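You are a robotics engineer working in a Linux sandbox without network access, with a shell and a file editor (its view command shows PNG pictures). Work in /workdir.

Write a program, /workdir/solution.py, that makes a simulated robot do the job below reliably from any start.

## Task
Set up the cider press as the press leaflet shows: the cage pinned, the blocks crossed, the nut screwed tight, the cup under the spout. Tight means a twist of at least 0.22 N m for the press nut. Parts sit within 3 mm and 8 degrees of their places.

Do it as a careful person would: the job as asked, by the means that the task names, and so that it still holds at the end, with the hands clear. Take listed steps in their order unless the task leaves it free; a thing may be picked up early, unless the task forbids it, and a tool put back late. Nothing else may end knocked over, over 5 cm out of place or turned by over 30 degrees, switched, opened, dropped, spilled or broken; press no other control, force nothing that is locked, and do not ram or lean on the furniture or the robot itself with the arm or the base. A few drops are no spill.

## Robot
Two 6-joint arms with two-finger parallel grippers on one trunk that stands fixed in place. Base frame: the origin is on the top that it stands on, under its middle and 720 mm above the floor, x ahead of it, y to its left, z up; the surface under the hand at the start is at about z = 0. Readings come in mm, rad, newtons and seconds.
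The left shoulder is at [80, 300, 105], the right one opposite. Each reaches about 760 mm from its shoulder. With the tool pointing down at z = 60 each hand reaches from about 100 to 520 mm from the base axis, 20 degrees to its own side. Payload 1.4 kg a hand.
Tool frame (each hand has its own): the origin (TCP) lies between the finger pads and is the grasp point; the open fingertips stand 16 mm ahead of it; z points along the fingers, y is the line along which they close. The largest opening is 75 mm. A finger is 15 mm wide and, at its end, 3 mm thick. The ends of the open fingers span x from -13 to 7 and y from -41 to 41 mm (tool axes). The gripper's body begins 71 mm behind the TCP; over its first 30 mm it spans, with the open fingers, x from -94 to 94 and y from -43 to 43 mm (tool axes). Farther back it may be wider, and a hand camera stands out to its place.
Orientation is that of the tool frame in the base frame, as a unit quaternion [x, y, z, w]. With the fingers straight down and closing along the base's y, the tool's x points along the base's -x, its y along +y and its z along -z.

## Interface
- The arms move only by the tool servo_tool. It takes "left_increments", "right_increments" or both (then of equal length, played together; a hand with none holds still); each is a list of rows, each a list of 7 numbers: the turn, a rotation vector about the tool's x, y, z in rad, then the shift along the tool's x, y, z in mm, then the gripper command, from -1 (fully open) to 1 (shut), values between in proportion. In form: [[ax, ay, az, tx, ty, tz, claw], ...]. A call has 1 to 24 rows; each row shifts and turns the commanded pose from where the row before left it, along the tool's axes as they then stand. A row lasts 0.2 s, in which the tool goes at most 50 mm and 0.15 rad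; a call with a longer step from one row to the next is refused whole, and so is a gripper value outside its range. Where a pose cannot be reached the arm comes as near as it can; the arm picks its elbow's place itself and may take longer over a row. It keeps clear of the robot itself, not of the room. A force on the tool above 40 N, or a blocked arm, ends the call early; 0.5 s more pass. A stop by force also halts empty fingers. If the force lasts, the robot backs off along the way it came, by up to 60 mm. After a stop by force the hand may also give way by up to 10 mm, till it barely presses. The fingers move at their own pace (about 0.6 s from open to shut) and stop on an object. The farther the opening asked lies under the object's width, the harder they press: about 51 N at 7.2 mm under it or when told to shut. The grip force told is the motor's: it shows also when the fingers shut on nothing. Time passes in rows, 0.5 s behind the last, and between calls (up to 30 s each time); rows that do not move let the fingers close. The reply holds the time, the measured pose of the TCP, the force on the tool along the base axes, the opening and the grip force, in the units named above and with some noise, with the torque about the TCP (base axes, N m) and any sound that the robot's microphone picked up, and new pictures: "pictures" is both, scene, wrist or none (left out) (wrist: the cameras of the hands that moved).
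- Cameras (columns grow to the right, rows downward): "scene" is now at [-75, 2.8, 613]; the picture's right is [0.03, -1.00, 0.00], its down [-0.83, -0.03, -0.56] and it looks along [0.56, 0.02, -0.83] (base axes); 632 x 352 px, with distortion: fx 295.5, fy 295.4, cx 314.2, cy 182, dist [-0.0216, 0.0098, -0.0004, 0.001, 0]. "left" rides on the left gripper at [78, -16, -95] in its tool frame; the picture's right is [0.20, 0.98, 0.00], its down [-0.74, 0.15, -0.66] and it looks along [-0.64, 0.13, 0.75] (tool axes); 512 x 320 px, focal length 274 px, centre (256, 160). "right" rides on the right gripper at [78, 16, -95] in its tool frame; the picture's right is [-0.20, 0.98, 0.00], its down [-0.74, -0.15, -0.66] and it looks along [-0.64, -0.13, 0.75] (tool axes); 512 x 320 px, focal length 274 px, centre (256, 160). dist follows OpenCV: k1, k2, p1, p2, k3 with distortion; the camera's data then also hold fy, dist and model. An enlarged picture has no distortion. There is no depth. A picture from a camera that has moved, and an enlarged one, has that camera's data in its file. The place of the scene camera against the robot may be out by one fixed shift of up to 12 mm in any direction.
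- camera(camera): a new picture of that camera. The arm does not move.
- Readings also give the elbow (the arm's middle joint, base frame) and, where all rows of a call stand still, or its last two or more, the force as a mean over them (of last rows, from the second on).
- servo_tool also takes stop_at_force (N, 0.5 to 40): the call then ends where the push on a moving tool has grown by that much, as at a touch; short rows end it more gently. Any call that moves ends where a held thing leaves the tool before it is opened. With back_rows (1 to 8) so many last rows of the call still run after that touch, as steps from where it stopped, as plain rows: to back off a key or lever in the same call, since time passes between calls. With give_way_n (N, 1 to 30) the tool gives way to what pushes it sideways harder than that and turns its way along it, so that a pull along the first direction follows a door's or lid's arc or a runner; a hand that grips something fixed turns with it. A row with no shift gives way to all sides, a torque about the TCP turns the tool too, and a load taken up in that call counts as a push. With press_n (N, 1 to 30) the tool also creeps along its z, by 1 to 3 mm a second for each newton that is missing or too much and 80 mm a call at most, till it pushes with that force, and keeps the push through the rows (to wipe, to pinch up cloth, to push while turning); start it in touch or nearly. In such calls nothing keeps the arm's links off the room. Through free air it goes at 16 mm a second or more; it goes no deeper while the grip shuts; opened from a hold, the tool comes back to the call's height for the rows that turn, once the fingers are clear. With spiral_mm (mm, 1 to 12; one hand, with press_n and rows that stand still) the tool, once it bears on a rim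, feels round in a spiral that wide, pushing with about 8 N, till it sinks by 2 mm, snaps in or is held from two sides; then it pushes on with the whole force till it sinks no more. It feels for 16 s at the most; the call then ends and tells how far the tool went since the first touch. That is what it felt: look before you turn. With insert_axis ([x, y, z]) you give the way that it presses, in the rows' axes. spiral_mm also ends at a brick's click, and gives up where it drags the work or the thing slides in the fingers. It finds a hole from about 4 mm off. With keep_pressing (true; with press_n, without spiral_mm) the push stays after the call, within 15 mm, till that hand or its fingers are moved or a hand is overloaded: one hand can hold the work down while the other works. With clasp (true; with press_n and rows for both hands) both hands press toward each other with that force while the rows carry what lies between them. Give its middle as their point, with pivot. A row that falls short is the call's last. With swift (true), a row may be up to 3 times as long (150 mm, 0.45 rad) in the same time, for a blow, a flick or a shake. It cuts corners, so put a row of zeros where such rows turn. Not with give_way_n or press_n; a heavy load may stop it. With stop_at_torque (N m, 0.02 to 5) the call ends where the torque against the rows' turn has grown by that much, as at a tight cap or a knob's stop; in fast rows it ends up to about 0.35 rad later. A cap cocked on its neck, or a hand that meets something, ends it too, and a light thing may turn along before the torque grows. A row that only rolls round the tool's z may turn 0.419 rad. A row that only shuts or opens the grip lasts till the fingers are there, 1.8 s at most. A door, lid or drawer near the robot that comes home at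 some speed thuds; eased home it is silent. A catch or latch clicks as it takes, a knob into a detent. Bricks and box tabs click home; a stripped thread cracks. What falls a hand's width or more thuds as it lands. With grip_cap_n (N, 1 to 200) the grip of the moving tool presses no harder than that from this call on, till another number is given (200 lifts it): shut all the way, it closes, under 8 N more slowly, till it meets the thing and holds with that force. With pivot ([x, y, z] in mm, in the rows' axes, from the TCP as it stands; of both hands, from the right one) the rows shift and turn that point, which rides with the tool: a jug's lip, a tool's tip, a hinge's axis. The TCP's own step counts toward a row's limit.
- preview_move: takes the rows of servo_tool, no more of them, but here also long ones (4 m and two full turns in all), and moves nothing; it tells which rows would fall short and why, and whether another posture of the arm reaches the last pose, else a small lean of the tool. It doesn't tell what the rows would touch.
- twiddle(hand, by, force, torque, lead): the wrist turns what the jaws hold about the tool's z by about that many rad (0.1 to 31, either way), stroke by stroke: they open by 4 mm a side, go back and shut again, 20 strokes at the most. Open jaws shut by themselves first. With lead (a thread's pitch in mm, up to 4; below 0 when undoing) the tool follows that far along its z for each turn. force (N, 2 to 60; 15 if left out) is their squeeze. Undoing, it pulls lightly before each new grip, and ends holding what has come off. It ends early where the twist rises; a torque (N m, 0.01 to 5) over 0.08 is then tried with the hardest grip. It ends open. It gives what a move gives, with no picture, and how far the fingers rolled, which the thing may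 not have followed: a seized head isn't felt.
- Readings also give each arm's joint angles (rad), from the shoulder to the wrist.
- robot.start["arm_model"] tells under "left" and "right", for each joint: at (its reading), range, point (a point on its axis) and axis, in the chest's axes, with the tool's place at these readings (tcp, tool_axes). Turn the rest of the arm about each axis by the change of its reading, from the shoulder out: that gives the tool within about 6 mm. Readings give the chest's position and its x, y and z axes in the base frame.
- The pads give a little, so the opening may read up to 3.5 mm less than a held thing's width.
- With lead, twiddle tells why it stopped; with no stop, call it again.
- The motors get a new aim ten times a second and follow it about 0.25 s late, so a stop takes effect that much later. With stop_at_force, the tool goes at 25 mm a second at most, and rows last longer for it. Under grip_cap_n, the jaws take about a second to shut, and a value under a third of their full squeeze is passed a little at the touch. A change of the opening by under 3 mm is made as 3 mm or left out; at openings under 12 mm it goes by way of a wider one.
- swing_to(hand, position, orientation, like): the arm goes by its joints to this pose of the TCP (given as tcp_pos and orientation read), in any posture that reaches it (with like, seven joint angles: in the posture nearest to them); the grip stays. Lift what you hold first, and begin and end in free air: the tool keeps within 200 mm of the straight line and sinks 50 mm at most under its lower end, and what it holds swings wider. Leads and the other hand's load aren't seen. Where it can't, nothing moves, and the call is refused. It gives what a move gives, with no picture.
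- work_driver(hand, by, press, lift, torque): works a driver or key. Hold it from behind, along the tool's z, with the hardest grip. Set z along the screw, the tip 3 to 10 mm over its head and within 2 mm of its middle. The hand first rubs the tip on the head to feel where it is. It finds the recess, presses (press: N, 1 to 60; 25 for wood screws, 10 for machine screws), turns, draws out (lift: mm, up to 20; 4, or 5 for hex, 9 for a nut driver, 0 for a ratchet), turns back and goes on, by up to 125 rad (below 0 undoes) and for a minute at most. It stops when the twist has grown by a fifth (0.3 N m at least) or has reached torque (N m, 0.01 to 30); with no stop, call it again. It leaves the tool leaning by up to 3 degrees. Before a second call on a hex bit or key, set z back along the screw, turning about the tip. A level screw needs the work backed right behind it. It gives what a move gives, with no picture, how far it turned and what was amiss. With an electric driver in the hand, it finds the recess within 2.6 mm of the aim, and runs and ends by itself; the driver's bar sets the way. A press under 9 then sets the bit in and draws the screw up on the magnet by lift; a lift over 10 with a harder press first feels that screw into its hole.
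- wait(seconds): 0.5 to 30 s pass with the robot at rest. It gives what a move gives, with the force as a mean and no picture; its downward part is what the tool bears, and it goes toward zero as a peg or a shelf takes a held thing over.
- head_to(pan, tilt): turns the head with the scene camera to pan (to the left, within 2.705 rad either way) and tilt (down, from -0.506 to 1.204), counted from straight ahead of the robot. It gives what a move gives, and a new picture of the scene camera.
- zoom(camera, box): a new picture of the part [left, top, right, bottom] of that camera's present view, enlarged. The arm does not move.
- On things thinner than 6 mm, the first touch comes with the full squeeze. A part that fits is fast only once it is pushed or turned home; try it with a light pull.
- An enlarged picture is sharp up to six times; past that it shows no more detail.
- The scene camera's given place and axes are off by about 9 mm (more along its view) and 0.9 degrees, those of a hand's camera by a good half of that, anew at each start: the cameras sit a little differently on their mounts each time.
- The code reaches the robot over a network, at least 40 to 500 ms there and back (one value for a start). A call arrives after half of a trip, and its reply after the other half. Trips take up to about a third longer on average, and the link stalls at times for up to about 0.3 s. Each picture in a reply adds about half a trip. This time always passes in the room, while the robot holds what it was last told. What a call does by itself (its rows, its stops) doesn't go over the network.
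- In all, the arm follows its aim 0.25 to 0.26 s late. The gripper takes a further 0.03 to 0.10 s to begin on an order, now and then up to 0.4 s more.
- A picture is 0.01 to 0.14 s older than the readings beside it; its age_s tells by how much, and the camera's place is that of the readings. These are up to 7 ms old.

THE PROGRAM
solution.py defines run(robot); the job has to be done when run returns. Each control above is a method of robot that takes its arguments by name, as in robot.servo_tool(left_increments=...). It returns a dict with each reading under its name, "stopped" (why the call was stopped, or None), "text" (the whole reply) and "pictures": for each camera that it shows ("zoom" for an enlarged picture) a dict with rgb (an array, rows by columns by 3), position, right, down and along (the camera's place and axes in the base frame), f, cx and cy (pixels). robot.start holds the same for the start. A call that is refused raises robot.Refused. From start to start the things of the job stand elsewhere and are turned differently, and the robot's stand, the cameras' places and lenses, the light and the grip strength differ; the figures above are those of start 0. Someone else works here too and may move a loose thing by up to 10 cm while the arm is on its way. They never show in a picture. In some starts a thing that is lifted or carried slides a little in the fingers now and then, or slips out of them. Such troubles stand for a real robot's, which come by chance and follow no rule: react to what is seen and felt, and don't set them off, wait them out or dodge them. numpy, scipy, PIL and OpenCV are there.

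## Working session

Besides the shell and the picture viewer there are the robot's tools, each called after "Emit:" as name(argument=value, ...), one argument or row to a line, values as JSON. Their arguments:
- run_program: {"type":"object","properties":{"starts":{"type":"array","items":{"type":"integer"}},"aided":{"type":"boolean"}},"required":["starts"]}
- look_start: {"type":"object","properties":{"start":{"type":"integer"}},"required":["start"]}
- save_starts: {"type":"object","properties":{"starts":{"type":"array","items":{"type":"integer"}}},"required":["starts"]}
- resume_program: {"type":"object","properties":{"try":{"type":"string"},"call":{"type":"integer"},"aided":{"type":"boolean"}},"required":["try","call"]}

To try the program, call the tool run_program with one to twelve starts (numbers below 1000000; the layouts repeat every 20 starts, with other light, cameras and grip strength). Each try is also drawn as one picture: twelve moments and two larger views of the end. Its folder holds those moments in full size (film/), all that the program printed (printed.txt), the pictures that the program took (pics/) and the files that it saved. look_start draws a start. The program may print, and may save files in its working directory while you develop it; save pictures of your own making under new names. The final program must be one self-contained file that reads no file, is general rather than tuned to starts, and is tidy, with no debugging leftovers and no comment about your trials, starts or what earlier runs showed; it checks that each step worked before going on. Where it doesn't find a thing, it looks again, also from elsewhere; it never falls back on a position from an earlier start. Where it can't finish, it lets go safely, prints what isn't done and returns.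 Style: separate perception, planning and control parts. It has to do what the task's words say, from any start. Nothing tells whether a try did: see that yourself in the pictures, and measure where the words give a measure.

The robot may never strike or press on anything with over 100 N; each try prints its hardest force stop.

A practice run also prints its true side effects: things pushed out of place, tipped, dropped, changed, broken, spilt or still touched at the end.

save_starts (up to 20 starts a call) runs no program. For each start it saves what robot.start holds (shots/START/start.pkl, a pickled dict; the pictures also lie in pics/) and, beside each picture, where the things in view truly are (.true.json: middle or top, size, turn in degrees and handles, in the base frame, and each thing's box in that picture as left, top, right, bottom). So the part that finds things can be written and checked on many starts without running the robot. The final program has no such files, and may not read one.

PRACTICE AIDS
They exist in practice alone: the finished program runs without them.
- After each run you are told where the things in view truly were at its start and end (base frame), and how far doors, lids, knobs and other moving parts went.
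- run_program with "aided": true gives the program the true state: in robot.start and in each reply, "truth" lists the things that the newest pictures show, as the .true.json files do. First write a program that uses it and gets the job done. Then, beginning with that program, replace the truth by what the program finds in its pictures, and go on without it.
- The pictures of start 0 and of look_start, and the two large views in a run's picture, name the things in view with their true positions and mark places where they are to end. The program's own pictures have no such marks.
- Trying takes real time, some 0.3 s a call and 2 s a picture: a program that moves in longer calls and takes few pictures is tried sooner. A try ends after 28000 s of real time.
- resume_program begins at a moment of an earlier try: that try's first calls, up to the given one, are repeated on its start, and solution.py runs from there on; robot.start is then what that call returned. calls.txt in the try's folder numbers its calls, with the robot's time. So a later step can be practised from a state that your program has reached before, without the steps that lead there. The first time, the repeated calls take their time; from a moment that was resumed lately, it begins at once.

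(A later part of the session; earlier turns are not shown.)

```bash
cd /workdir; cat src/g_plan.py
```

```text
# ======================================================================================
# Planning: grips, places and routes
# ======================================================================================

PARK = np.array([0.0, -0.55, 1.65, 0.65, np.pi / 2, 0.0])
PICK_ROOM, RELEASE_ROOM = 16, 6  # how much wider than the thing the fingers open
USUAL_ROOM, SCANT_ROOM = -1.0, -3.0  # the least free room, less the solids' slack
HUB, STIR_RADIUS, FINGERTIP = 31, 32.0, np.array([1.3, 0.0, TIP])


class Trouble(Exception):
    """A step did not go as planned."""


def room_solids():
    """The table top and the shelves beside it."""
    s = Shape()
    s.brick((-300, 900), (-900, 900), (-200, 0), slack=-2.5)
    s.brick((-300, 900), (-900, -650), (0, 900))
    return Solids.joined([s.finish().solids, STAND])


ROOM = room_solids()


def turns(count):
    return [pose(R=rz(2 * np.pi * n / count)) for n in range(count)]


def spins(kind):
    """The turns after which a thing is the same for the hand."""
    return turns(kind.folds or 24)


def upright(T):
    return tilt(T) < 0.8


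class Grip:
    """A way to hold a thing: the tool's pose in the thing's frame, and the width between the pads."""

    def __init__(self, tool, width, cost=0.0):
        self.tool, self.width, self.cost = tool, width, cost

    def opening(self, room):
        return min(round(self.width + room), 75)


def holds(kind):
    """Where the pads may take a thing: (point, heading of the fingers' flat side, width, cost)."""
    if kind in HALVES:
        return [((70.26 * math.cos(a), 70.26 * math.sin(a), 85 - depth), a + side, 10, 0.7 * (a - np.pi / 2) ** 2 + 3 / depth)
                for a in np.radians(np.arange(10, 180, 20)) for side in (np.pi / 2, -np.pi / 2) for depth in (8, 11)]
    if kind is LID:
        return [((0, KNOB_Y, 21.5), heading(T), 15, 0) for T in turns(24)]
    if kind is BLOCK:
        return [((x, 0, z), 0, 22, (x / 45) ** 2 + z / 30) for x in range(-36, 37, 6) for z in (13, 16.5)]
    if kind is PLATE:
        return [((x, 0, 6.5), 0, 48, (x / 30) ** 2) for x in (0, 10, -10, 20, -20, 30, -30, 38, -38)]
    if kind is NUT:
        return ([((0, 0, 15), yaw, HUB, yaw ** 2) for yaw in (0, 0.25, -0.25, 0.5)]
                + [((x, 0, 16), 0, 9.6, 1.0) for x in (31, -31)])
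    height, width = {PIN: (62, 17), WASHER: (5.5, 35), CUP: (27, 56)}[kind]
    return [((0, 0, height), 0, width, 0)]


@functools.lru_cache(None)
def grips(kind, steep=False):
    """The grips on a kind of thing. The steep ones serve to stand up what has fallen over."""
    found, most = [], 66 if steep else 48
    for ((x, y, z), yaw, width, cost), lean in itertools.product(holds(kind), np.radians(np.arange(-most, most + 1, 6))):
        under_pad = 5.7 * abs(math.sin(lean)) + 4 * math.cos(lean)
        tool = tool_pose([x, y, max(z, under_pad + 1.2)], yaw, lean) @ pose(-PAD)
        if gripper_solids("left", width + 1).at(tool).gap_to(kind.shape.solids, 2) > -1.6:
            found.append(Grip(tool, width, cost + (lean - 0.1) ** 2))
    return found


def swung(q, angle):
    """The posture with the whole arm swung up about the shoulder."""
    return np.maximum(q - [0, angle, 0, 0, 0, 0], np.minimum(JOINT_LOW + 0.6, q))


def raised(hand, q, height):
    """The posture with the pads straight above where they are. Higher up, the tool has to lean outward for that."""
    frames = link_frames(hand, q)
    pads, across = frames[-1] @ pose(PAD), frames[0][:3, 1]
    for lean, room in ((0, 0.15), (height / 800, 0.1), (height / 400, 0.03)):
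        higher = inverse(hand, pose(pads[:3, 3] + height * UP, rot(-across * lean) @ pads[:3, :3]) @ pose(-PAD))
        if joint_room(higher) > min(room, joint_room(q) - 0.02):
            return higher
    return swung(q, height / 350)


def near_pose(T, grip):
    """From here the open hand goes straight to a grip on a thing at this pose."""
    tool, away = T @ grip.tool, 1.2 * UP + T[:3, 2]
    return shifted(tool, 24 * unit(away - (away @ tool[:3, 1]) * tool[:3, 1]))


def posture_cost(q):
    room = joint_room(q)
    if room < 0.01 or abs(q[4] - np.pi / 2) > 1.1:
        return np.inf
    return (12 * max(0.25 - room, 0) ** 2 + 350 * max(0.11 - room, 0) ** 2
            + 0.15 * (q[4] - np.pi / 2) ** 2 + 0.03 * q[5] ** 2 + 0.6 * max(1.1 - q[2], 0))


def clearance(hand, q, gap, obstacles, load=None, most=30.0):
    """The free room round an arm and its load, which is given in tool axes. The arm knows the place of its own links
    well, so room toward them counts fivefold."""
    frames = link_frames(hand, q)
    links = [link.at(F) for link, F in zip(LINKS, frames)]
    front = [solids.at(frames[-1]) for solids in (gripper_solids(hand, gap), load) if solids]
    room = min(solids.gap_to(obstacles, most) for solids in front + [Solids.joined(links[1:])])
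    own = min(solids.gap_to(link, 20) + spare for solids in front for link, spare in zip(links, (1, 10, -2)))
    return min(room, max(own, 5 * own - 24))


def hover_pose(hand, near, gap, obstacles):
    """A little way back from a near pose, where the hand's camera has a good view; that pose itself if there is no room."""
    q = inverse(hand, near)
    for T in (near @ pose([0, 0, -42]), forward(hand, raised(hand, q, 38)), near @ pose([0, 0, -20])) if q is not None else ():
        if joint_room(inverse(hand, T)) > 0.04 and clearance(hand, inverse(hand, T), gap, obstacles, most=7) > 6:
            return T
    return near


def pointing(hand, point, turn, lean):
    """The tool's pose with the shut fingers' tip at a point, leaning away from the shoulder but for a turn."""
    return tool_pose(point, math.atan2(point[1] - 300 * SIDE[hand], point[0] - 60) + turn, lean) @ pose(-FINGERTIP)


def stirring(nut, R, angle):
    """The tool's pose with the shut fingers' tip on the circle of the nut's wings, just under them."""
    return pose(nut[:3, 3] + rz(angle) @ [STIR_RADIUS, 0, 10] - R @ FINGERTIP, R)


class Site:
    """Where a thing is taken up or put down.

    goal: gives its pose there, by the latest estimate; spins: the turns of that pose that do as well;
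    way: the shifts by which it comes or goes, the farthest first; room: how much wider than it the fingers open;
    landmarks: the things that the goal goes by; ahead: solids that will be in the way by the time it is used.
    """

    def __init__(self, planner, thing, goal, way, room, turned=None, landmarks=(), ahead=()):
        self.thing, self.goal, self.way, self.room, self.landmarks = thing, goal, way, room, landmarks
        self.spins, self.planner = turned or spins(thing.kind), planner
        self.poses = [goal() @ spin for spin in self.spins]
        self.obstacles = {hand: Solids.joined([planner.obstacles(hand, [thing]), *ahead]) for hand in SIDE}
        self.reach, self.best = functools.lru_cache(None)(self.reach), functools.lru_cache(None)(self.best)

    def reach(self, hand, grip):
        """The poses that the arm reaches with this grip, as (cost, index), the cheapest first."""
        found = []
        for index, T in enumerate(self.poses):
            tool, cost = T @ grip.tool, 0.0
            if tool[2, 2] < -0.38:
                for spot in (shifted(tool, self.way[0]), shifted(tool, 24 * UP), tool):
                    cost = max(cost, self.planner.effort(hand, spot)) if cost < np.inf else cost
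                found.append((cost + self.planner.reluctance(hand, tool) if cost < np.inf else cost, index))
        return sorted(f for f in found if f[0] < np.inf)

    def bound(self, hand, grip):
        return min(self.reach(hand, grip), default=[np.inf])[0]

    def clearance(self, hand, grip, T):
        tool, near, own = T @ grip.tool, near_pose(T, grip), self.thing.shape.solids.at(T)
        wide, least = grip.opening(self.room), 8.0
        checks = [(tool, wide, 0)] + [(shifted(tool, shift), round(grip.width), 0) for shift in self.way]
        for spot, gap, wanted in checks + [(near, wide, 2)]:
            q = inverse(hand, spot)
            least = min(least, -9 if q is None else clearance(hand, q, gap, self.obstacles[hand], most=14) - wanted)
            if least < -4:
                return least
        if least > 1.5 and hover_pose(hand, near, wide, self.obstacles[hand]) is near:
            least = 1.5
        return min(least, *(gripper_solids(hand, wide).at(spot).gap_to(own, 8) + 1.5 for spot in (tool, near)))

    def opening(self, hand, grip, T):
        """How far the fingers can open here to let go."""
        for room in (PICK_ROOM, 11):
            fingers = gripper_solids(hand, grip.opening(room))
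            if all(fingers.at(spot).gap_to(self.obstacles[hand], 4) > 2 for spot in (T @ grip.tool, near_pose(T, grip))):
                return grip.opening(room)
        return grip.opening(RELEASE_ROOM)

    def hidden(self, hand, grip, T):
        """The share of the thing that the arm hides from the head on the way here."""
        T = shifted(T, self.way[min(1, len(self.way) - 1)])
        arm = [arm_solids(hand, inverse(hand, T @ grip.tool)), gripper_solids(hand, round(grip.width)).at(T @ grip.tool)]
        return Solids.joined(arm).hide(apply(T, self.thing.shape.skin[::4]), self.planner.world.head).mean()

    def best(self, hand, grip, least=None):
        """The cost and the index of the pose with which this grip does best here, with at least so much room."""
        best, least = (np.inf, None), least or self.planner.least_room
        for cost, index in self.reach(hand, grip):
            if cost >= best[0]:
                break
            room = self.clearance(hand, grip, self.poses[index])
            cost += 0.06 * max(5 - room, 0) ** 2 if room > least else np.inf
            if cost < best[0] and self.landmarks and self.thing.kind in (PLATE, WASHER, NUT, CUP):
                cost += 2 * max(self.hidden(hand, grip, self.poses[index]) - 0.5, 0)
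            best = min(best, (cost, index), key=lambda b: b[0])
        return best


def cheapest(sites, choices, limit=np.inf, count=1):
    """The few (cost, hand, grip) that do best at all these sites."""
    bounds = []
    for hand, grip in choices:
        bound = grip.cost
        for site in sites:
            bound += site.bound(hand, grip) if bound < limit else 0
        bounds.append((bound, hand, grip))
    found = []
    for bound, hand, grip in sorted(bounds, key=lambda b: b[0]):
        if bound >= (found[-1][0] if len(found) == count else limit):
            break
        cost = grip.cost
        for site in sites:
            cost += site.best(hand, grip)[0] if cost < limit else 0
        if cost < limit:
            found = sorted(found + [(cost, hand, grip)], key=lambda f: f[0])[:count]
    return found


class Transfer:
    """One hand takes a thing from a site; `spot` is where it puts it down to take it anew, if it has to."""

    def __init__(self, cost, hand, grip, pick, spot=None):
        self.cost, self.hand, self.grip, self.thing, self.spot = cost, hand, grip, pick.thing, spot
        self.spin, self.way = pick.spins[pick.best(hand, grip)[1]], pick.way


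class Planner:
    REGRIP_COST = 1.6

    def __init__(self, world):
        self.world, self.shunned, self.least_room = world, [], USUAL_ROOM

    def effort(self, hand, tool):
        """The cost of the posture for a tool pose. The joints' ends go by what the arm reads."""
        q = inverse(hand, tool)
        return np.inf if q is None else posture_cost(q - self.world.joint_error(hand, q))

    def reluctance(self, hand, tool):
        """The extra cost of a tool pose like those at which something has gone wrong."""
        twists = [twist_between(T, tool) for other, T in self.shunned if other == hand and norm((T - tool)[:3, 3]) < 35]
        return sum(2.0 for twist in twists if norm(twist[3:]) < 0.25)

    def parked(self, hand):
        return abs(self.world.joints(hand) - PARK).max() < 0.12

    def obstacles(self, hand, apart=(), parked=True):
        """What an arm has to keep clear of. The other arm counts as parked, or else as it stands."""
        world, other = self.world, next(h for h in SIDE if h != hand)
        parts = [ROOM] + ([arm_solids(other, PARK)] if parked else [world.robot_solids([other])])
        for thing in world.things:
            if thing not in apart and not thing.hand:
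                solids = world.solids(thing)
                solids.slack = solids.slack - 2.5 * (thing.kind in BOARDS)
                parts.append(solids)
        return Solids.joined(parts)

    def passable(self, hand, tools, gap, obstacles):
        return all(self.effort(hand, T) < 1.5 and clearance(hand, inverse(hand, T), gap, obstacles, most=4) > 2 for T in tools)

    # ---- bringing things from place to place

    def lift(self, kind, T):
        """The shifts by which a thing leaves a place on the table or in a holder, the farthest first."""
        return [55 * T[:3, 2], 36 * T[:3, 2], 15 * T[:3, 2]] if kind is PIN and upright(T) else [30 * UP]

    def pick_site(self, thing, way=None, ahead=()):
        T = self.world.pose(thing)
        return Site(self, thing, lambda: T, self.lift(thing.kind, T) if way is None else way, PICK_ROOM, ahead=ahead)

    def spot_site(self, thing, spot, room=PICK_ROOM, ahead=()):
        return Site(self, thing, lambda: spot, self.lift(thing.kind, spot), room, ahead=ahead)

    def spots(self, thing):
        """Free and level places where a thing may be put down: a few for each heading. A pin needs a holder."""
        world, shape = self.world, thing.shape
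        others = Solids.joined([STAND] + [world.solids(t) for t in world.things if t is not thing and t.kind not in BOARDS])
        if thing.kind is PIN:
            holders = [world.pose(board) @ pose([*at, BOARD_TOP]) for board in world.of_kind(CAGE_BOARD) for at in PIN_HOLDERS]
            yield from (T for T in holders if shape.solids.at(T).gap_to(others) > 5)
            return
        grid = np.array([[x, y, 0.0] for x in range(150, 500, 25) for y in range(-450, 451, 25)])
        foot = shape.skin[shape.skin[:, 2] < 5][::3]
        regions = ([290, 40, 0], 3), ([250, -330, 0], 5), (world.centre(thing) * [1, 1, 0], 6)
        for turn in turns(12)[:12 // (thing.kind.folds or 12)]:
            taken = []
            for middle, count in regions if len(world.of_kind(*BOARDS)) == 2 else regions[:1]:
                for point in grid[np.argsort(np.linalg.norm(grid - middle, axis=1))[:200]]:
                    if len(taken) < count and all(norm(point - other) > 60 for other in taken):
                        T = shifted(turn, point - apply(turn, shape.centre * [1, 1, 0]))
                        if shape.solids.at(shifted(T, 5 * UP)).gap_to(others, 16) > 15:
                            heights = np.array([world.ground(apply(T, foot) + 10 * spin[:3, 0]) for spin in turns(4)])
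                            if np.ptp(heights) < 2.5:
                                taken.append(point)
                                yield shifted(T, heights.mean() * UP)

    def choices(self, thing):
        return [(hand, grip) for hand in SIDE for grip in grips(thing.kind, not upright(self.world.pose(thing)))]

    def taking(self, pick, limit=np.inf):
        """The best way just to take a thing; None if there is none."""
        return next((Transfer(*found, pick) for found in cheapest([pick], self.choices(pick.thing), limit)), None)

    def transfer(self, pick, place, ahead=()):
        """The best way to bring a thing to a site, with a stop on the table if need be; None if there is none.
        If solids are ahead, it always stops, where they will leave it within reach."""
        thing, choices = pick.thing, self.choices(pick.thing)
        best = None if ahead else next((Transfer(*found, pick) for found in cheapest([place, pick], choices)), None)
        if best and (thing.kind is PIN or best.cost < self.REGRIP_COST + 1):
            return best
        firsts, seconds = ([found for hand in SIDE for found in cheapest([site], [c for c in choices if c[0] == hand], count=14)]
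                           for site in (pick, place))
        for spot in self.spots(thing) if firsts and seconds else ():
            limit = (best.cost if best else np.inf) - self.REGRIP_COST
            site = self.spot_site(thing, spot, ahead=ahead)
            for later, _, _ in cheapest([site, place], [f[1:] for f in seconds], limit - min(f[0] for f in firsts)):
                for cost, hand, grip in cheapest([site, pick], [f[1:] for f in firsts], limit - later):
                    best = Transfer(cost + later + self.REGRIP_COST, hand, grip, pick, spot)
        return best

    def aside(self, thing, grip, preferred=()):
        """A site where a held thing can be put down; None if there is none."""
        sites = (self.spot_site(thing, spot, RELEASE_ROOM) for spot in itertools.chain(preferred, self.spots(thing)))
        return next((site for site in sites if site.best(thing.hand, grip)[0] < 4), None)

    def drag(self, thing):
        """For a thing with a hole that no grip reaches: the hand, its pose with a fingertip in that hole, and the shift
        that brings the thing within reach; None if there is none."""
        world, T, shape = self.world, self.world.pose(thing), thing.shape
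        hole, floor = apply(T, 2 * shape.centre) - 3 * UP, apply(T, shape.hull)[:, 2].min()
        others = Solids.joined([STAND] + [world.solids(t) for t in world.things if t is not thing and t.kind not in BOARDS])
        tools = [(hand, pointing(hand, hole, turn, lean)) for lean in (0.4, 0.55, 0.25, 0.7)
                 for turn in (0, 0.4, -0.4, 0.8, -0.8) for hand in SIDE]
        shifts = sorted((length * turn[:3, 0] for length in (60, 110) for turn in turns(12)),
                        key=lambda shift: norm((hole + shift)[:2] - [400, 20]) + 0.7 * norm(shift))
        for shift in shifts:
            grounds = [world.ground(apply(T, shape.skin) + share * shift) for share in (0.6, 1)]
            path = [shape.solids.at(shifted(T, share * shift + 2 * UP)).gap_to(others) for share in (0.3, 0.6, 1)]
            if np.max(grounds) > floor + 4 or np.ptp(grounds[1]) > 2 or min(path) < 5:
                continue
            end = self.spot_site(thing, pose([*(hole + shift)[:2], grounds[1].mean()], rz(heading(T))))
            for hand, tool in tools if cheapest([end], self.choices(thing), 2.5) else ():
                if self.passable(hand, [shifted(tool, s) for s in (0 * UP, 20 * UP, shift / 2, shift, shift + 20 * UP)], 0,
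                                 end.obstacles[hand]):
                    return hand, tool, shift

    # ---- turning the nut

    def stir(self, nut):
        """The hand and the tool's orientation with which a fingertip can go round the nut."""
        T, found = self.world.pose(nut), []
        for hand, turn, lean in itertools.product(SIDE, (0, 0.3, -0.3, 0.6, -0.6), (0.45, 0.55, 0.7)):
            R = pointing(hand, T[:3, 3], turn, lean)[:3, :3]
            tools = [shifted(stirring(T, R, a), z * UP) for a in np.arange(8) * np.pi / 4 for z in (0, 30)]
            found.append((max(self.effort(hand, tool) for tool in tools) + 3 * lean + 0.3 * turn ** 2, hand, R, tools))
        for _, hand, R, tools in sorted(found, key=lambda f: f[0]):
            if self.passable(hand, tools, 0, self.obstacles(hand, [nut])):
                return hand, R
        raise Trouble("no finger can go round the nut")

    def stroke(self, nut):
        """How to take the nut by its hub so as to turn it farthest clockwise, and how far that is."""
        pick, step, found = self.pick_site(nut, [24 * UP]), 0.15, []
        for hand, grip in self.choices(nut):
            for cost, index in pick.reach(hand, grip) if grip.width == HUB else ():
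                tools = (pick.poses[index] @ pose(R=rz(-step * n)) @ grip.tool for n in range(1, 23))
                easy = itertools.takewhile(lambda T: max(self.effort(hand, shifted(T, z * UP)) for z in (0, 24)) < 0.8, tools)
                found.append((cost + grip.cost + 0.8 * self.parked(hand), hand, grip, index, list(easy)))
        best = (np.inf, None, 0.0)
        for cost, hand, grip, index, tools in sorted(found, key=lambda f: f[0] - 2 * step * len(f[4])):
            if cost - 2 * step * len(tools) < best[0] and pick.clearance(hand, grip, pick.poses[index]) > 1:
                free = list(itertools.takewhile(lambda T: self.passable(
                    hand, [T, shifted(T, 24 * UP)], grip.opening(PICK_ROOM), pick.obstacles[hand]), tools))
                if len(free) > 1 and cost - 2 * step * len(free) < best[0]:
                    best = (cost - 2 * step * len(free), (hand, grip, pick.spins[index]), step * len(free))
        if best[1] is None:
            raise Trouble("no grip can turn the nut")
        return (*best[1], best[2])

    # ---- moving through free air

    def route(self, hand, goal, load=None):
        """The postures by which an arm gets to a goal posture, each with its share of the wanted room."""
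        world = self.world
        start, obstacles = world.joints(hand), self.obstacles(hand, parked=False)
        solids = load and load.shape.solids.at(world.filter.value[load])
        wanted, gap = 16 + 2 * min(world.doubt(hand), 15), round(world.gap[hand])

        @functools.lru_cache(None)
        def room(q):
            return clearance(hand, np.array(q), gap, obstacles, solids, wanted)

        least, best = min(room(tuple(start)), room(tuple(goal)), 6) - 2, (np.inf, None)
        vias = [[(height, raised(hand, q, height)) for height in (0, 30, 60, 100, 150, 220)]
                + [(40 + 400 * angle, swung(q, angle)) for angle in (0.2, 0.4, 0.7, 1.2)] for q in (start, goal)]
        for (a, first), (b, second) in sorted(itertools.product(*vias), key=lambda pair: pair[0][0] + pair[1][0]):
            corners, cost, chain = [start, first, second, goal], 0.06 * (a + b), []
            for A, B in zip(corners, corners[1:]):
                steps = math.ceil(norm((B - A) * [500, 500, 400, 250, 200, 110]) / 18 - 0.01)
                chain += [tuple(A + (B - A) * (n + 1) / steps) for n in range(steps)]
            for q in chain[2::4] + chain[::4] + chain[1::2]:
                if cost < best[0]:
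                    cost += 14 * (1 - room(q) / wanted) ** 2 + 60 * (room(q) < least) if room(q) > min(least, 0) else np.inf
            best = min(best, (cost, chain), key=lambda c: c[0])
        if best[1] is None:
            raise Trouble("there is no free route")
        return [(np.array(q), room(q) / wanted) for q in best[1]]

    def view(self, hand, point, distance=330.0):
        """A posture with room to spare from which the hand's camera sees a point; None if there is none."""
        obstacles, mount = self.obstacles(hand), self.world.filter.value[hand, "mount"]
        outward = math.atan2(point[1] - 300 * SIDE[hand], point[0] - 60)
        others = [self.world.solids(t) for t in self.world.things if norm(self.world.centre(t) - point) > 60]
        blockers, found = Solids.joined(others + [STAND]), []
        for turn, lean, far in itertools.product((0, 0.5, -0.5, 1, -1, 1.6, -1.6), (0.15, 0.4, 0.65, -0.15), (1, 0.8, 1.25)):
            T = tool_pose([0, 0, 0], outward + turn, lean)
            T = shifted(T, point - apply(T @ mount, np.array([0, 0.2, 1]) * distance * far))
            if self.effort(hand, T) < 2 and not blockers.hide(np.array([point]), apply(T, mount[:3, 3]))[0]:
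                found.append((self.effort(hand, T) + 0.2 * abs(turn) + lean ** 2 + abs(far - 1), tuple(inverse(hand, T))))
        wanted = 20 + 2 * min(self.world.doubt(hand), 15)
        return next((np.array(q) for _, q in sorted(found) if clearance(hand, np.array(q), 75, obstacles, most=60) > wanted), None)


# ======================================================================================
# Planning: the leaflet's steps
# ======================================================================================

LID_TOP, PLATE_TOP, NUT_SEAT = POMACE + 11.1, POMACE + 67.1, POMACE + 77.5
THREAD_START, PITCH = 196.0, 1.75
CUP_OUT, BLOCK_OUT = 140.5, 32.0
STACKED = (LID, BLOCK, PLATE, WASHER)


class Step:
    """One part's place in the frame of the press, and the shifts (in the part's frame) by which it gets there."""

    def __init__(self, name, kind, at, yaw, way):
        self.name, self.kind, self.place, self.way = name, kind, pose(at, rz(yaw)), np.array(way, float)
        self.spins = turns(24) if kind is NUT else spins(kind)
        self.tries, self.passed = 0, False

    def lies_on(self, other):
        return self.kind in STACKED and other.kind in STACKED and self.place[2, 3] > other.place[2, 3]

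    def misfit(self, T, goal):
        """How far a part at this pose is from its goal: sideways, upward and in angle."""
        spin = self.nearest_spin(T, goal)
        points = [self.kind.shape.centre] + [(x, 0, 56) for x in (EYE_X, -EYE_X) if self.kind in HALVES]
        shifts = apply(T, points) - apply(goal @ spin, points)
        angle = norm(rotvec((inv(goal @ spin) @ T)[:3, :3])) if len(self.spins) < 3 else tilt(inv(goal) @ T)
        return np.linalg.norm(shifts[:, :2], axis=1).max(), shifts[0, 2], angle

    def nearest_spin(self, T, goal):
        return max(self.spins, key=lambda spin: np.trace(inv(goal @ spin) @ T))


def leaflet_steps():
    half_way, pin_way = [(0, 12, 78), (0, 12, 25), (0, 12, 4), (0, 0, 2.5)], [(0, 0, 64), (0, 0, 43), (0, 0, 20)]
    lid_way, block_way = [(0, 17, 61), (0, 0.5, 34), (0, 0.5, 6)], [(0, 14, 45), (0, 0, 27), (0, 0, 4)]
    pin_foot = FLOOR + HIGH_EYE[1] - PIN_SHAFT
    return [Step("the low-eyed cage half", LOW_HALF, (0, 0, FLOOR), 0, half_way),
            Step("the high-eyed cage half", HIGH_HALF, (0, 0, FLOOR), np.pi, half_way),
            Step("the far locking pin", PIN, (EYE_X, 0, pin_foot), 0, pin_way),
            Step("the locking pin by the spout", PIN, (-EYE_X, 0, pin_foot), 0, pin_way),
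            Step("the far lid", LID, (0, 0, POMACE), -np.pi / 2, lid_way),
            Step("the near lid", LID, (0, 0, POMACE), np.pi / 2, lid_way),
            Step("the left lower block", BLOCK, (0, BLOCK_OUT, LID_TOP), 0, block_way),
            Step("the right lower block", BLOCK, (0, -BLOCK_OUT, LID_TOP), np.pi, block_way),
            Step("the far upper block", BLOCK, (BLOCK_OUT, 0, LID_TOP + 22), -np.pi / 2, block_way),
            Step("the near upper block", BLOCK, (-BLOCK_OUT, 0, LID_TOP + 22), np.pi / 2, block_way),
            Step("the thrust plate", PLATE, (0, 0, LID_TOP + 44), 0, [(0, 0, 64), (0, 0, 49), (0, 0, 28), (0, 0, 5)]),
            Step("the washer", WASHER, (0, 0, PLATE_TOP), 0, [(0, 0, 52), (0, 0, 37), (0, 0, 18), (0, 0, 4)]),
            Step("the press nut", NUT, (0, 0, THREAD_START + 0.7), 0, [(0, 0, 30), (0, 0, 15.5), (0, 0, 6)]),
            Step("the cup", CUP, (-CUP_OUT, 0, 0), 0, [(-28, 0, 70), (-28, 0, 3), (0, 0, 3)])]
```

```bash
cd /workdir; cat src/h_control.py src/f_watch.py
```

```text
# ======================================================================================
# Control: moving the arms and the fingers
# ======================================================================================

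FAST, CARRY, TURNING, STEADY, SLOW = 44.0, 32.0, 26.0, 12.0, 5.0  # mm a row; 330 mm count as one rad
MOST_ROWS = 24
TOUCH, CUP_SQUEEZE, FULL_SQUEEZE = 18.0, 18.0, 200.0  # N
PAD_CORNERS = PAD + np.array([[20, 0, 0], [-20, 0, 0], [0, 25, 0], [0, -25, 0]])


def row_time(A, B, pace):
    twist = twist_between(A, B)
    return max(norm(twist[:3]), 330 * norm(twist[3:])) / pace


def paced(start, legs):
    """Poses a row apart, through legs (pose, pace), starting and ending gently. Also gives the legs left over."""
    poses, times = [start], [0.0]
    while legs and times[-1] < MOST_ROWS - 6:
        T, pace = legs[0]
        time, left = row_time(poses[-1], T, pace), MOST_ROWS - 4 - times[-1]
        poses.append(T if time <= left else moved(poses[-1], twist_between(poses[-1], T) * left / time))
        times.append(times[-1] + min(time, left) + 1e-9)
        legs = legs[1:] if time <= left else legs
    ramp = min(2.5, times[-1] / 2)
    middles = np.arange(math.ceil(times[-1] + ramp + 0.2)) + 0.5
    speeds = np.minimum(np.minimum(middles, middles[::-1]), max(ramp, 0.5))
    at = np.interp(np.cumsum(speeds) / speeds.sum() * times[-1], times, np.arange(len(times))).clip(max=len(times) - 1 - 1e-9)
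    return [moved(poses[int(a)], twist_between(poses[int(a)], poses[int(a) + 1]) * (a % 1)) for a in at], legs


class Arms:
    def __init__(self, robot, world):
        self.robot, self.world, self.readings = robot, world, robot.start
        self.claw = {hand: -1.0 for hand in SIDE}
        self.load = {hand: None for hand in SIDE}
        self.width = {hand: 0.0 for hand in SIDE}
        self.borne = {hand: (0.0, PAD) for hand in SIDE}  # the weight that the command allows for, and where it hangs

    def play(self, hand, poses, **options):
        """Sends the arm from the first pose through the others, one a row. Tells whether it was stopped."""
        thing, first = self.load[hand], braced(hand, poses[0], *self.borne[hand])
        self.borne[hand] = (thing.kind.weight, apply(self.world.filter.value[thing], thing.shape.centre)) if thing else (0.0, PAD)
        poses = [first] + [braced(hand, T, *self.borne[hand]) for T in poses[1:]]
        twists = [twist_between(A, B) for A, B in zip(poses, poses[1:])]
        rows = [[*map(float, twist[3:]), *map(float, twist[:3]), self.claw[hand]] for twist in twists]
        try:
            self.readings = self.robot.servo_tool(**{hand + "_increments": rows}, **options)
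        except self.robot.Refused as refusal:
            raise Trouble(f"a move was refused ({refusal})")
        self.world.take(self.readings)
        width, stopped = self.width[hand], self.readings["stopped"] or ""
        if thing and ("left the tool" in stopped or self.world.gap[hand] < max(width - 7, width / 2)):
            self.unload(hand)
            thing.fallen = True
            raise Trouble(f"the {thing.kind.name} slipped out of the fingers")
        return bool(stopped)

    def follow(self, hand, legs, **options):
        """Moves the tool through legs (pose as the arm reads it, pace). Tells whether it was stopped."""
        poses = [self.world.read[hand]]
        while legs:
            start = poses[-1]
            poses, legs = paced(start, legs)
            if self.play(hand, [start] + poses, **options):
                return True
        return False

    def travel(self, hand, route):
        top = CARRY if self.load[hand] else FAST
        legs = [(forward(hand, self.world.joints_to_read(hand, q)), np.clip(top * room, STEADY, top)) for q, room in route]
        if self.follow(hand, legs) or (legs and norm((self.world.read[hand] - legs[-1][0])[:3, 3]) > 30):
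            raise Trouble("the arm was stopped on its way")

    def glide(self, hand, poses, pace=STEADY, **options):
        """Moves the tool straight through true poses. Tells whether it was stopped."""
        return self.follow(hand, [(self.world.pose_to_read(hand, T), pace) for T in poses], **options)

    def miss(self, hand, T):
        """How far the load, or else the pads, are from where this tool pose has them. Height counts half."""
        thing = self.load[hand]
        points = apply(self.world.filter.value[thing], thing.shape.hull) if thing else PAD_CORNERS
        shifts = (apply(self.world.tool(hand), points) - apply(T, points)) * [1, 1, 0.5]
        return norm(shifts) / math.sqrt(len(points))

    def settle(self, hand, T, within, most=9.0):
        """The joints are soft, so what is left of a move is made up for; in all by `most`, in case something is in
        the way. Tells whether the tool has about got there."""
        for _ in range(4):
            left = norm((self.world.tool(hand) - T)[:3, 3])
            most -= left
            if self.miss(hand, T) <= within or most < 0:
                break
            self.glide(hand, [T], SLOW)
        return self.miss(hand, T) < within + 1.3

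    def twist(self, hand):
        """The twist that the hand reads against turning clockwise, about the upright through its pads."""
        lever = self.world.read[hand][:3, :3] @ PAD / 1000
        return (self.readings[hand + "_wrist_torque"] - np.cross(lever, self.readings[hand + "_ft_force"]))[2]

    def set_gap(self, hand, gap):
        self.claw[hand] = float(np.clip(1 - gap / 37.5, -1, 1))

    def move_fingers(self, hand, gap, **options):
        self.set_gap(hand, gap)
        self.play(hand, [self.world.read[hand]] * 2, **options)

    def shut(self, hand, thing, grip, squeeze):
        """Shuts the fingers on a thing that lies between them as the grip has it."""
        self.move_fingers(hand, 0, grip_cap_n=squeeze)
        if not -5 < self.world.gap[hand] - grip.width < 3.5:
            raise Trouble(f"the fingers did not shut well on the {thing.kind.name}")

    def grasp(self, hand, thing, grip):
        self.shut(hand, thing, grip, CUP_SQUEEZE if thing.kind is CUP else FULL_SQUEEZE)
        self.world.attach(thing, hand, grip.tool)
        self.load[hand], self.width[hand] = thing, grip.width

    def grip(self, hand):
        """How the hand holds its load now."""
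        return Grip(inv(self.world.filter.value[self.load[hand]]), self.width[hand])

    def unload(self, hand):
        self.world.detach(self.load[hand])
        self.load[hand] = None

    def release(self, hand, gap):
        """Lets the ground take over the load's weight, and opens the fingers."""
        self.unload(hand)
        if self.borne[hand][0]:
            self.play(hand, [self.world.read[hand]] * 3)
        self.move_fingers(hand, gap)


# ======================================================================================
# Perception: taking pictures, following known things and finding missing ones
# ======================================================================================

TABLE = ((60, -580), (660, 580))
SPOTS = np.array([[x, y, 15.0] for x in range(100, 600, 40) for y in range(-540, 541, 40)])
MODEL_ERROR = {LEAFLET: 3.0, CAGE_BOARD: 1.2, BLOCK_BOARD: 2.5, CUP: 0.4}
GOOD_MATCH, SURE_FIND, LIKELY_FIND = 0.42, 0.64, 0.48


class Watcher:
    def __init__(self, robot, world):
        self.robot, self.world = robot, world
        self.scene = robot.start["pictures"]["scene"]
        self.unseen, self.fallen = SPOTS, set()

    # ---- pictures

    def aim_head(self):
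        self.scene = self.robot.head_to(pan=0.0, tilt=1.0)["pictures"]["scene"]

    def zoom(self, middle, half_width):
        height, width = self.scene["rgb"].shape[:2]
        half = np.array([1, height / width]) * min(half_width, width / 2)
        middle = np.clip(middle, half, [width, height] - half)
        return self.robot.zoom(camera="scene", box=[float(v) for v in (*(middle - half), *(middle + half))])["pictures"]["zoom"]

    def scene_picture(self, point, radius):
        """An enlarged view of a ball round a point."""
        view = Picture(self.scene, "scene")
        middle, depth = view.project(self.world.eye(view), point)
        return Picture(self.zoom(middle, max(1.8 * radius * view.f / depth, view.width / 12)), "scene")

    def table_picture(self):
        height, width = self.scene["rgb"].shape[:2]
        middle, f = np.array([width, height]) / 2, self.scene["f"]
        spots = [(u * wide, v) for v, wide in ((-0.3, 0.85), (0.13, 1)) for u in (-0.68, 0.68, 0)]
        return merged_picture([self.zoom(middle, width / 2)] + [self.zoom(middle + f * np.array(s), 0.44 * f) for s in spots])

    def hand_picture(self, hand):
        picture = Picture(self.robot.camera(camera=hand)["pictures"][hand], hand)
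        self.world.take_picture(picture)
        return picture

    def robot_blockers(self, picture):
        world, own = self.world, picture.camera
        if own == "scene":
            return [(world.robot_solids(), 2 + max(world.doubt(hand) for hand in SIDE) / 2)]
        return [(fingers_shape(world.gap[own]).solids.at(world.tool(own)), 1.5),
                (world.robot_solids([hand for hand in SIDE if hand != own]), 6)]

    # ---- following known things

    def calibrate(self, picture):
        """The fingers in a hand's own picture tell how the camera sits on the hand."""
        world, hand = self.world, picture.camera
        eye, tool = world.eye(picture), world.tool(hand)
        terms = [((hand, "mount"), -adjoint(inv(tool) @ eye))]
        fit = Fit(fingers_shape(world.gap[hand]), tool, picture, eye, world.filter.spread(terms) + variances(0.3, 0.002))
        if fit.match > GOOD_MATCH:
            world.measure(terms, fit, picture, 0.3)

    def observe(self, picture, focus=(), most=5):
        """Corrects the estimate by a picture. Returns the things that it clearly shows; marks those that it lacks."""
        world, robot = self.world, self.robot_blockers(picture)
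        eye, size = world.eye(picture), {}
        for thing in (thing for thing in world.things if not thing.lost):
            pixels, depth = picture.project(eye, apply(world.pose(thing), thing.shape.skin[::5]))
            inside = pixels[picture.holds(pixels) & (depth > 20)]
            if len(inside) > 2 and thing.kind is not LEAFLET:
                size[thing] = np.ptp(inside, axis=0).sum() / (4 if thing.kind in BOARDS else 1)
        others = sorted((thing for thing in size if thing not in focus and size[thing] > 45), key=lambda t: -size[t])
        chosen = others[:max(most - len(focus), 2)] + [thing for thing in focus if thing in size]
        self.register(picture, [thing for thing in size if not thing.hand], robot)
        return [thing for thing in sorted(chosen, key=lambda t: (t in focus and not t.fitted, -size[t]))
                if self.follow(thing, picture, robot + self.neighbours(thing, size), thing in focus)]

    def neighbours(self, thing, things):
        return [(Solids.joined([self.world.solids(t) for t in things if t is not thing and not t.lost] + [STAND]), -0.3)]

    def register(self, picture, things, blockers):
        """Where the eye's place is still in doubt, all things in view are first matched as one."""
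        world, eye = self.world, self.world.eye(picture)
        if not things:
            return
        anchor = min(things, key=lambda thing: norm(world.centre(thing) - apply(eye, [0, 0, 200])))
        T, terms = world.pose(anchor), world.seen_terms(anchor, picture)
        cov = world.filter.spread(terms)
        if np.trace(about(-anchor.shape.centre, cov)[:3, :3]) > 7 ** 2:
            group = Group([(thing.shape, inv(T) @ world.pose(thing)) for thing in things])
            fit = Fit(group, T, picture, eye, cov, blockers)
            if fit.match > 0.25:
                world.measure(terms, fit, picture, 1.5)

    def follow(self, thing, picture, blockers, closely):
        """Fits one thing; one that is watched closely is also sought a little way off. Tells whether it shows."""
        world = self.world
        if thing.kind in PARTS:
            world.loosen(thing, 0.15)
        T, eye, terms = world.pose(thing), world.eye(picture), world.seen_terms(thing, picture)
        cov = world.filter.spread(terms) + world.slack(thing, 0.5)
        fit = Fit(thing.shape, T, picture, eye, cov, blockers)
        samples = fit.samples
        if len(samples) < 16:
            return False
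        share = len(samples) / samples.in_view * samples.framed
        for wider in ((3, 0.12), (8, 0.3)) if thing.hand else ((4, None),):
            if closely and thing.kind in PARTS and share > 0.2 and fit.match < 0.62:
                again = Fit(thing.shape, T, picture, eye, cov + world.slack(thing, *wider), blockers)
                if again.match > max(fit.match + 0.1 + 0.05 * thing.fitted, 0.5):
                    world.loosen(thing, *wider)
                    fit = again
        if thing.kind.colour and not (thing.hand or thing.fitted or thing.kind.colour(*fit.samples.tint(picture))):
            fit.match *= 0.65
        thing.share = share
        if share > 0.3 and fit.match < 0.25:
            thing.misses += 1
            if thing.kind in PARTS and not (thing.hand or thing.turns):
                thing.lost |= share > 0.4 and (fit.match < 0.15 or not thing.fitted)
        if fit.match < GOOD_MATCH - 0.08 * (thing.kind not in PARTS) or (not closely and len(samples) < 30 and share < 0.6):
            return False
        world.measure(terms, fit, picture, MODEL_ERROR.get(thing.kind, 0.25))
        thing.misses = 0
        return True

    def look(self, hand, focus=()):
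        return self.observe(self.hand_picture(hand), focus)

    def zoom_on(self, point, radius, focus=()):
        return self.observe(self.scene_picture(point, radius), focus)

    def sees(self, hand, thing):
        """Tells whether a hand's camera shows a thing where it is believed to be, or else the head's."""
        return thing in self.look(hand, [thing]) or thing in self.zoom_on(self.world.centre(thing), thing.shape.radius + 25, [thing])

    def inspect(self, hand, thing, landmarks=()):
        """Looks at a thing from two sides, with a hand and with the head. Tells whether either shows it."""
        focus = [*landmarks, thing]
        return thing in self.look(hand, focus) + self.zoom_on(self.world.centre(thing), thing.shape.radius + 25, focus)

    def find_turn(self, thing, picture):
        """Finds how a thing with two folds has been turned about its axis."""
        world, eye = self.world, self.world.eye(picture)
        blockers = self.robot_blockers(picture) + self.neighbours(thing, world.things)
        T = world.pose(thing)
        fits = [Fit(thing.shape, T @ pose(R=rz(a)), picture, eye, variances([1.5, 1.5, 2], [0.02, 0.02, 0.12]),
                    blockers, shifts=False) for a in np.arange(16) * np.pi / 16]
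        best = max(fits, key=lambda fit: fit.score * min(1.0, 0.4 + fit.seen))
        if best.match > GOOD_MATCH:
            world.turn_frame(thing, pose(R=rz(heading(inv(T) @ best.pose))))
            world.loosen(thing, 0.2, [0, 0, 0.06])
        return best.match > GOOD_MATCH

    # ---- finding missing things

    def missing(self):
        return [kind for kind in KINDS if len(self.world.of_kind(kind)) < kind.count]

    def survey(self):
        """Checks all known things in a picture of the whole table and searches it for the others."""
        world, picture = self.world, self.table_picture()
        world.things = [thing for thing in world.things if thing.fitted or not thing.lost]
        for thing in world.things:
            thing.lost, thing.share = False, 0.0
        shown = self.observe(picture, world.things)
        gone = [thing for thing in world.of_kind(*PARTS) if thing.lost or (thing.share > 0.4 and not thing.fitted)]
        gone += [press for press in world.of_kind(PRESS) if press.misses > 2]
        gone = [thing for thing in gone if not (thing in shown or thing.hand)]
        self.fallen |= {thing.kind for thing in gone if thing.fitted}
        world.things = [thing for thing in world.things if thing not in gone]
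        self.unseen = SPOTS
        self.search(picture, TABLE)

    def search_fall(self, point):
        """Looks round a place over which something has fallen; by the press it may lie on top of other things."""
        by_press = any(norm((self.world.pose(press)[:3, 3] - point)[:2]) < 170 for press in self.world.of_kind(PRESS))
        self.search(self.scene_picture(point * [1, 1, 0] + 50 * UP, 140), (point[:2] - 150, point[:2] + 150),
                    (0, 50, 110, 155) if by_press else (0,))

    def search(self, picture, box, floors=(0,)):
        world, eye, robot = self.world, self.world.eye(picture), self.robot_blockers(picture)
        finder = Finder(picture, eye, box, robot + [(world.solids(thing), -0.3) for thing in world.things
                                                    if thing.kind not in BOARDS], floors)
        found = []
        for kinds, least, tilted in ((KINDS[:-2], SURE_FIND, False), (KINDS, LIKELY_FIND, True)):
            for kind in kinds:
                while kind in self.missing() and (thing := self.find(finder, kind, least, tilted)):
                    found.append(thing)
        for thing in sorted(found, key=lambda t: t.kind in PARTS):
            if len(floors) == 1 or all(norm((world.centre(thing) - world.pose(p)[:3, 3])[:2]) > 110 for p in world.of_kind(PRESS)):
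                world.rest(thing)
        spots = self.unseen
        covered = ~picture.holds(picture.project(eye, spots)[0], 25) | ((spots[:, :2] < box[0]) | (spots[:, :2] > box[1])).any(1)
        for solids, margin in finder.blockers:
            covered |= solids.hide(spots, eye[:3, 3], margin + 10)
        taken = Solids.joined([STAND] + [world.solids(thing) for thing in world.of_kind(PRESS, LEAFLET)]).top_under(spots) > 0
        self.unseen = spots[covered & ~taken]

    def find(self, finder, kind, least, tilted):
        world, picture = self.world, finder.picture
        known = [world.centre(thing) for thing in world.of_kind(kind)]
        fit = finder.best(kind, known, tilted or kind in self.fallen, kind in self.fallen)
        if fit.evidence < least:
            return None
        if kind in HALVES and all(half in self.missing() for half in HALVES):
            kind = max(HALVES, key=lambda half: finder.mark(half, fit.pose))
        thing = world.add(kind, world.eye(picture) @ inv(finder.eye) @ fit.pose)
        fit.drive = fit.drive - fit.information @ fit.twist
        world.measure(world.seen_terms(thing, picture), fit, picture, MODEL_ERROR.get(kind, 0.25))
        if kind not in BOARDS:
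            finder.explain(kind.shape.solids.at(fit.pose))
        return thing
```

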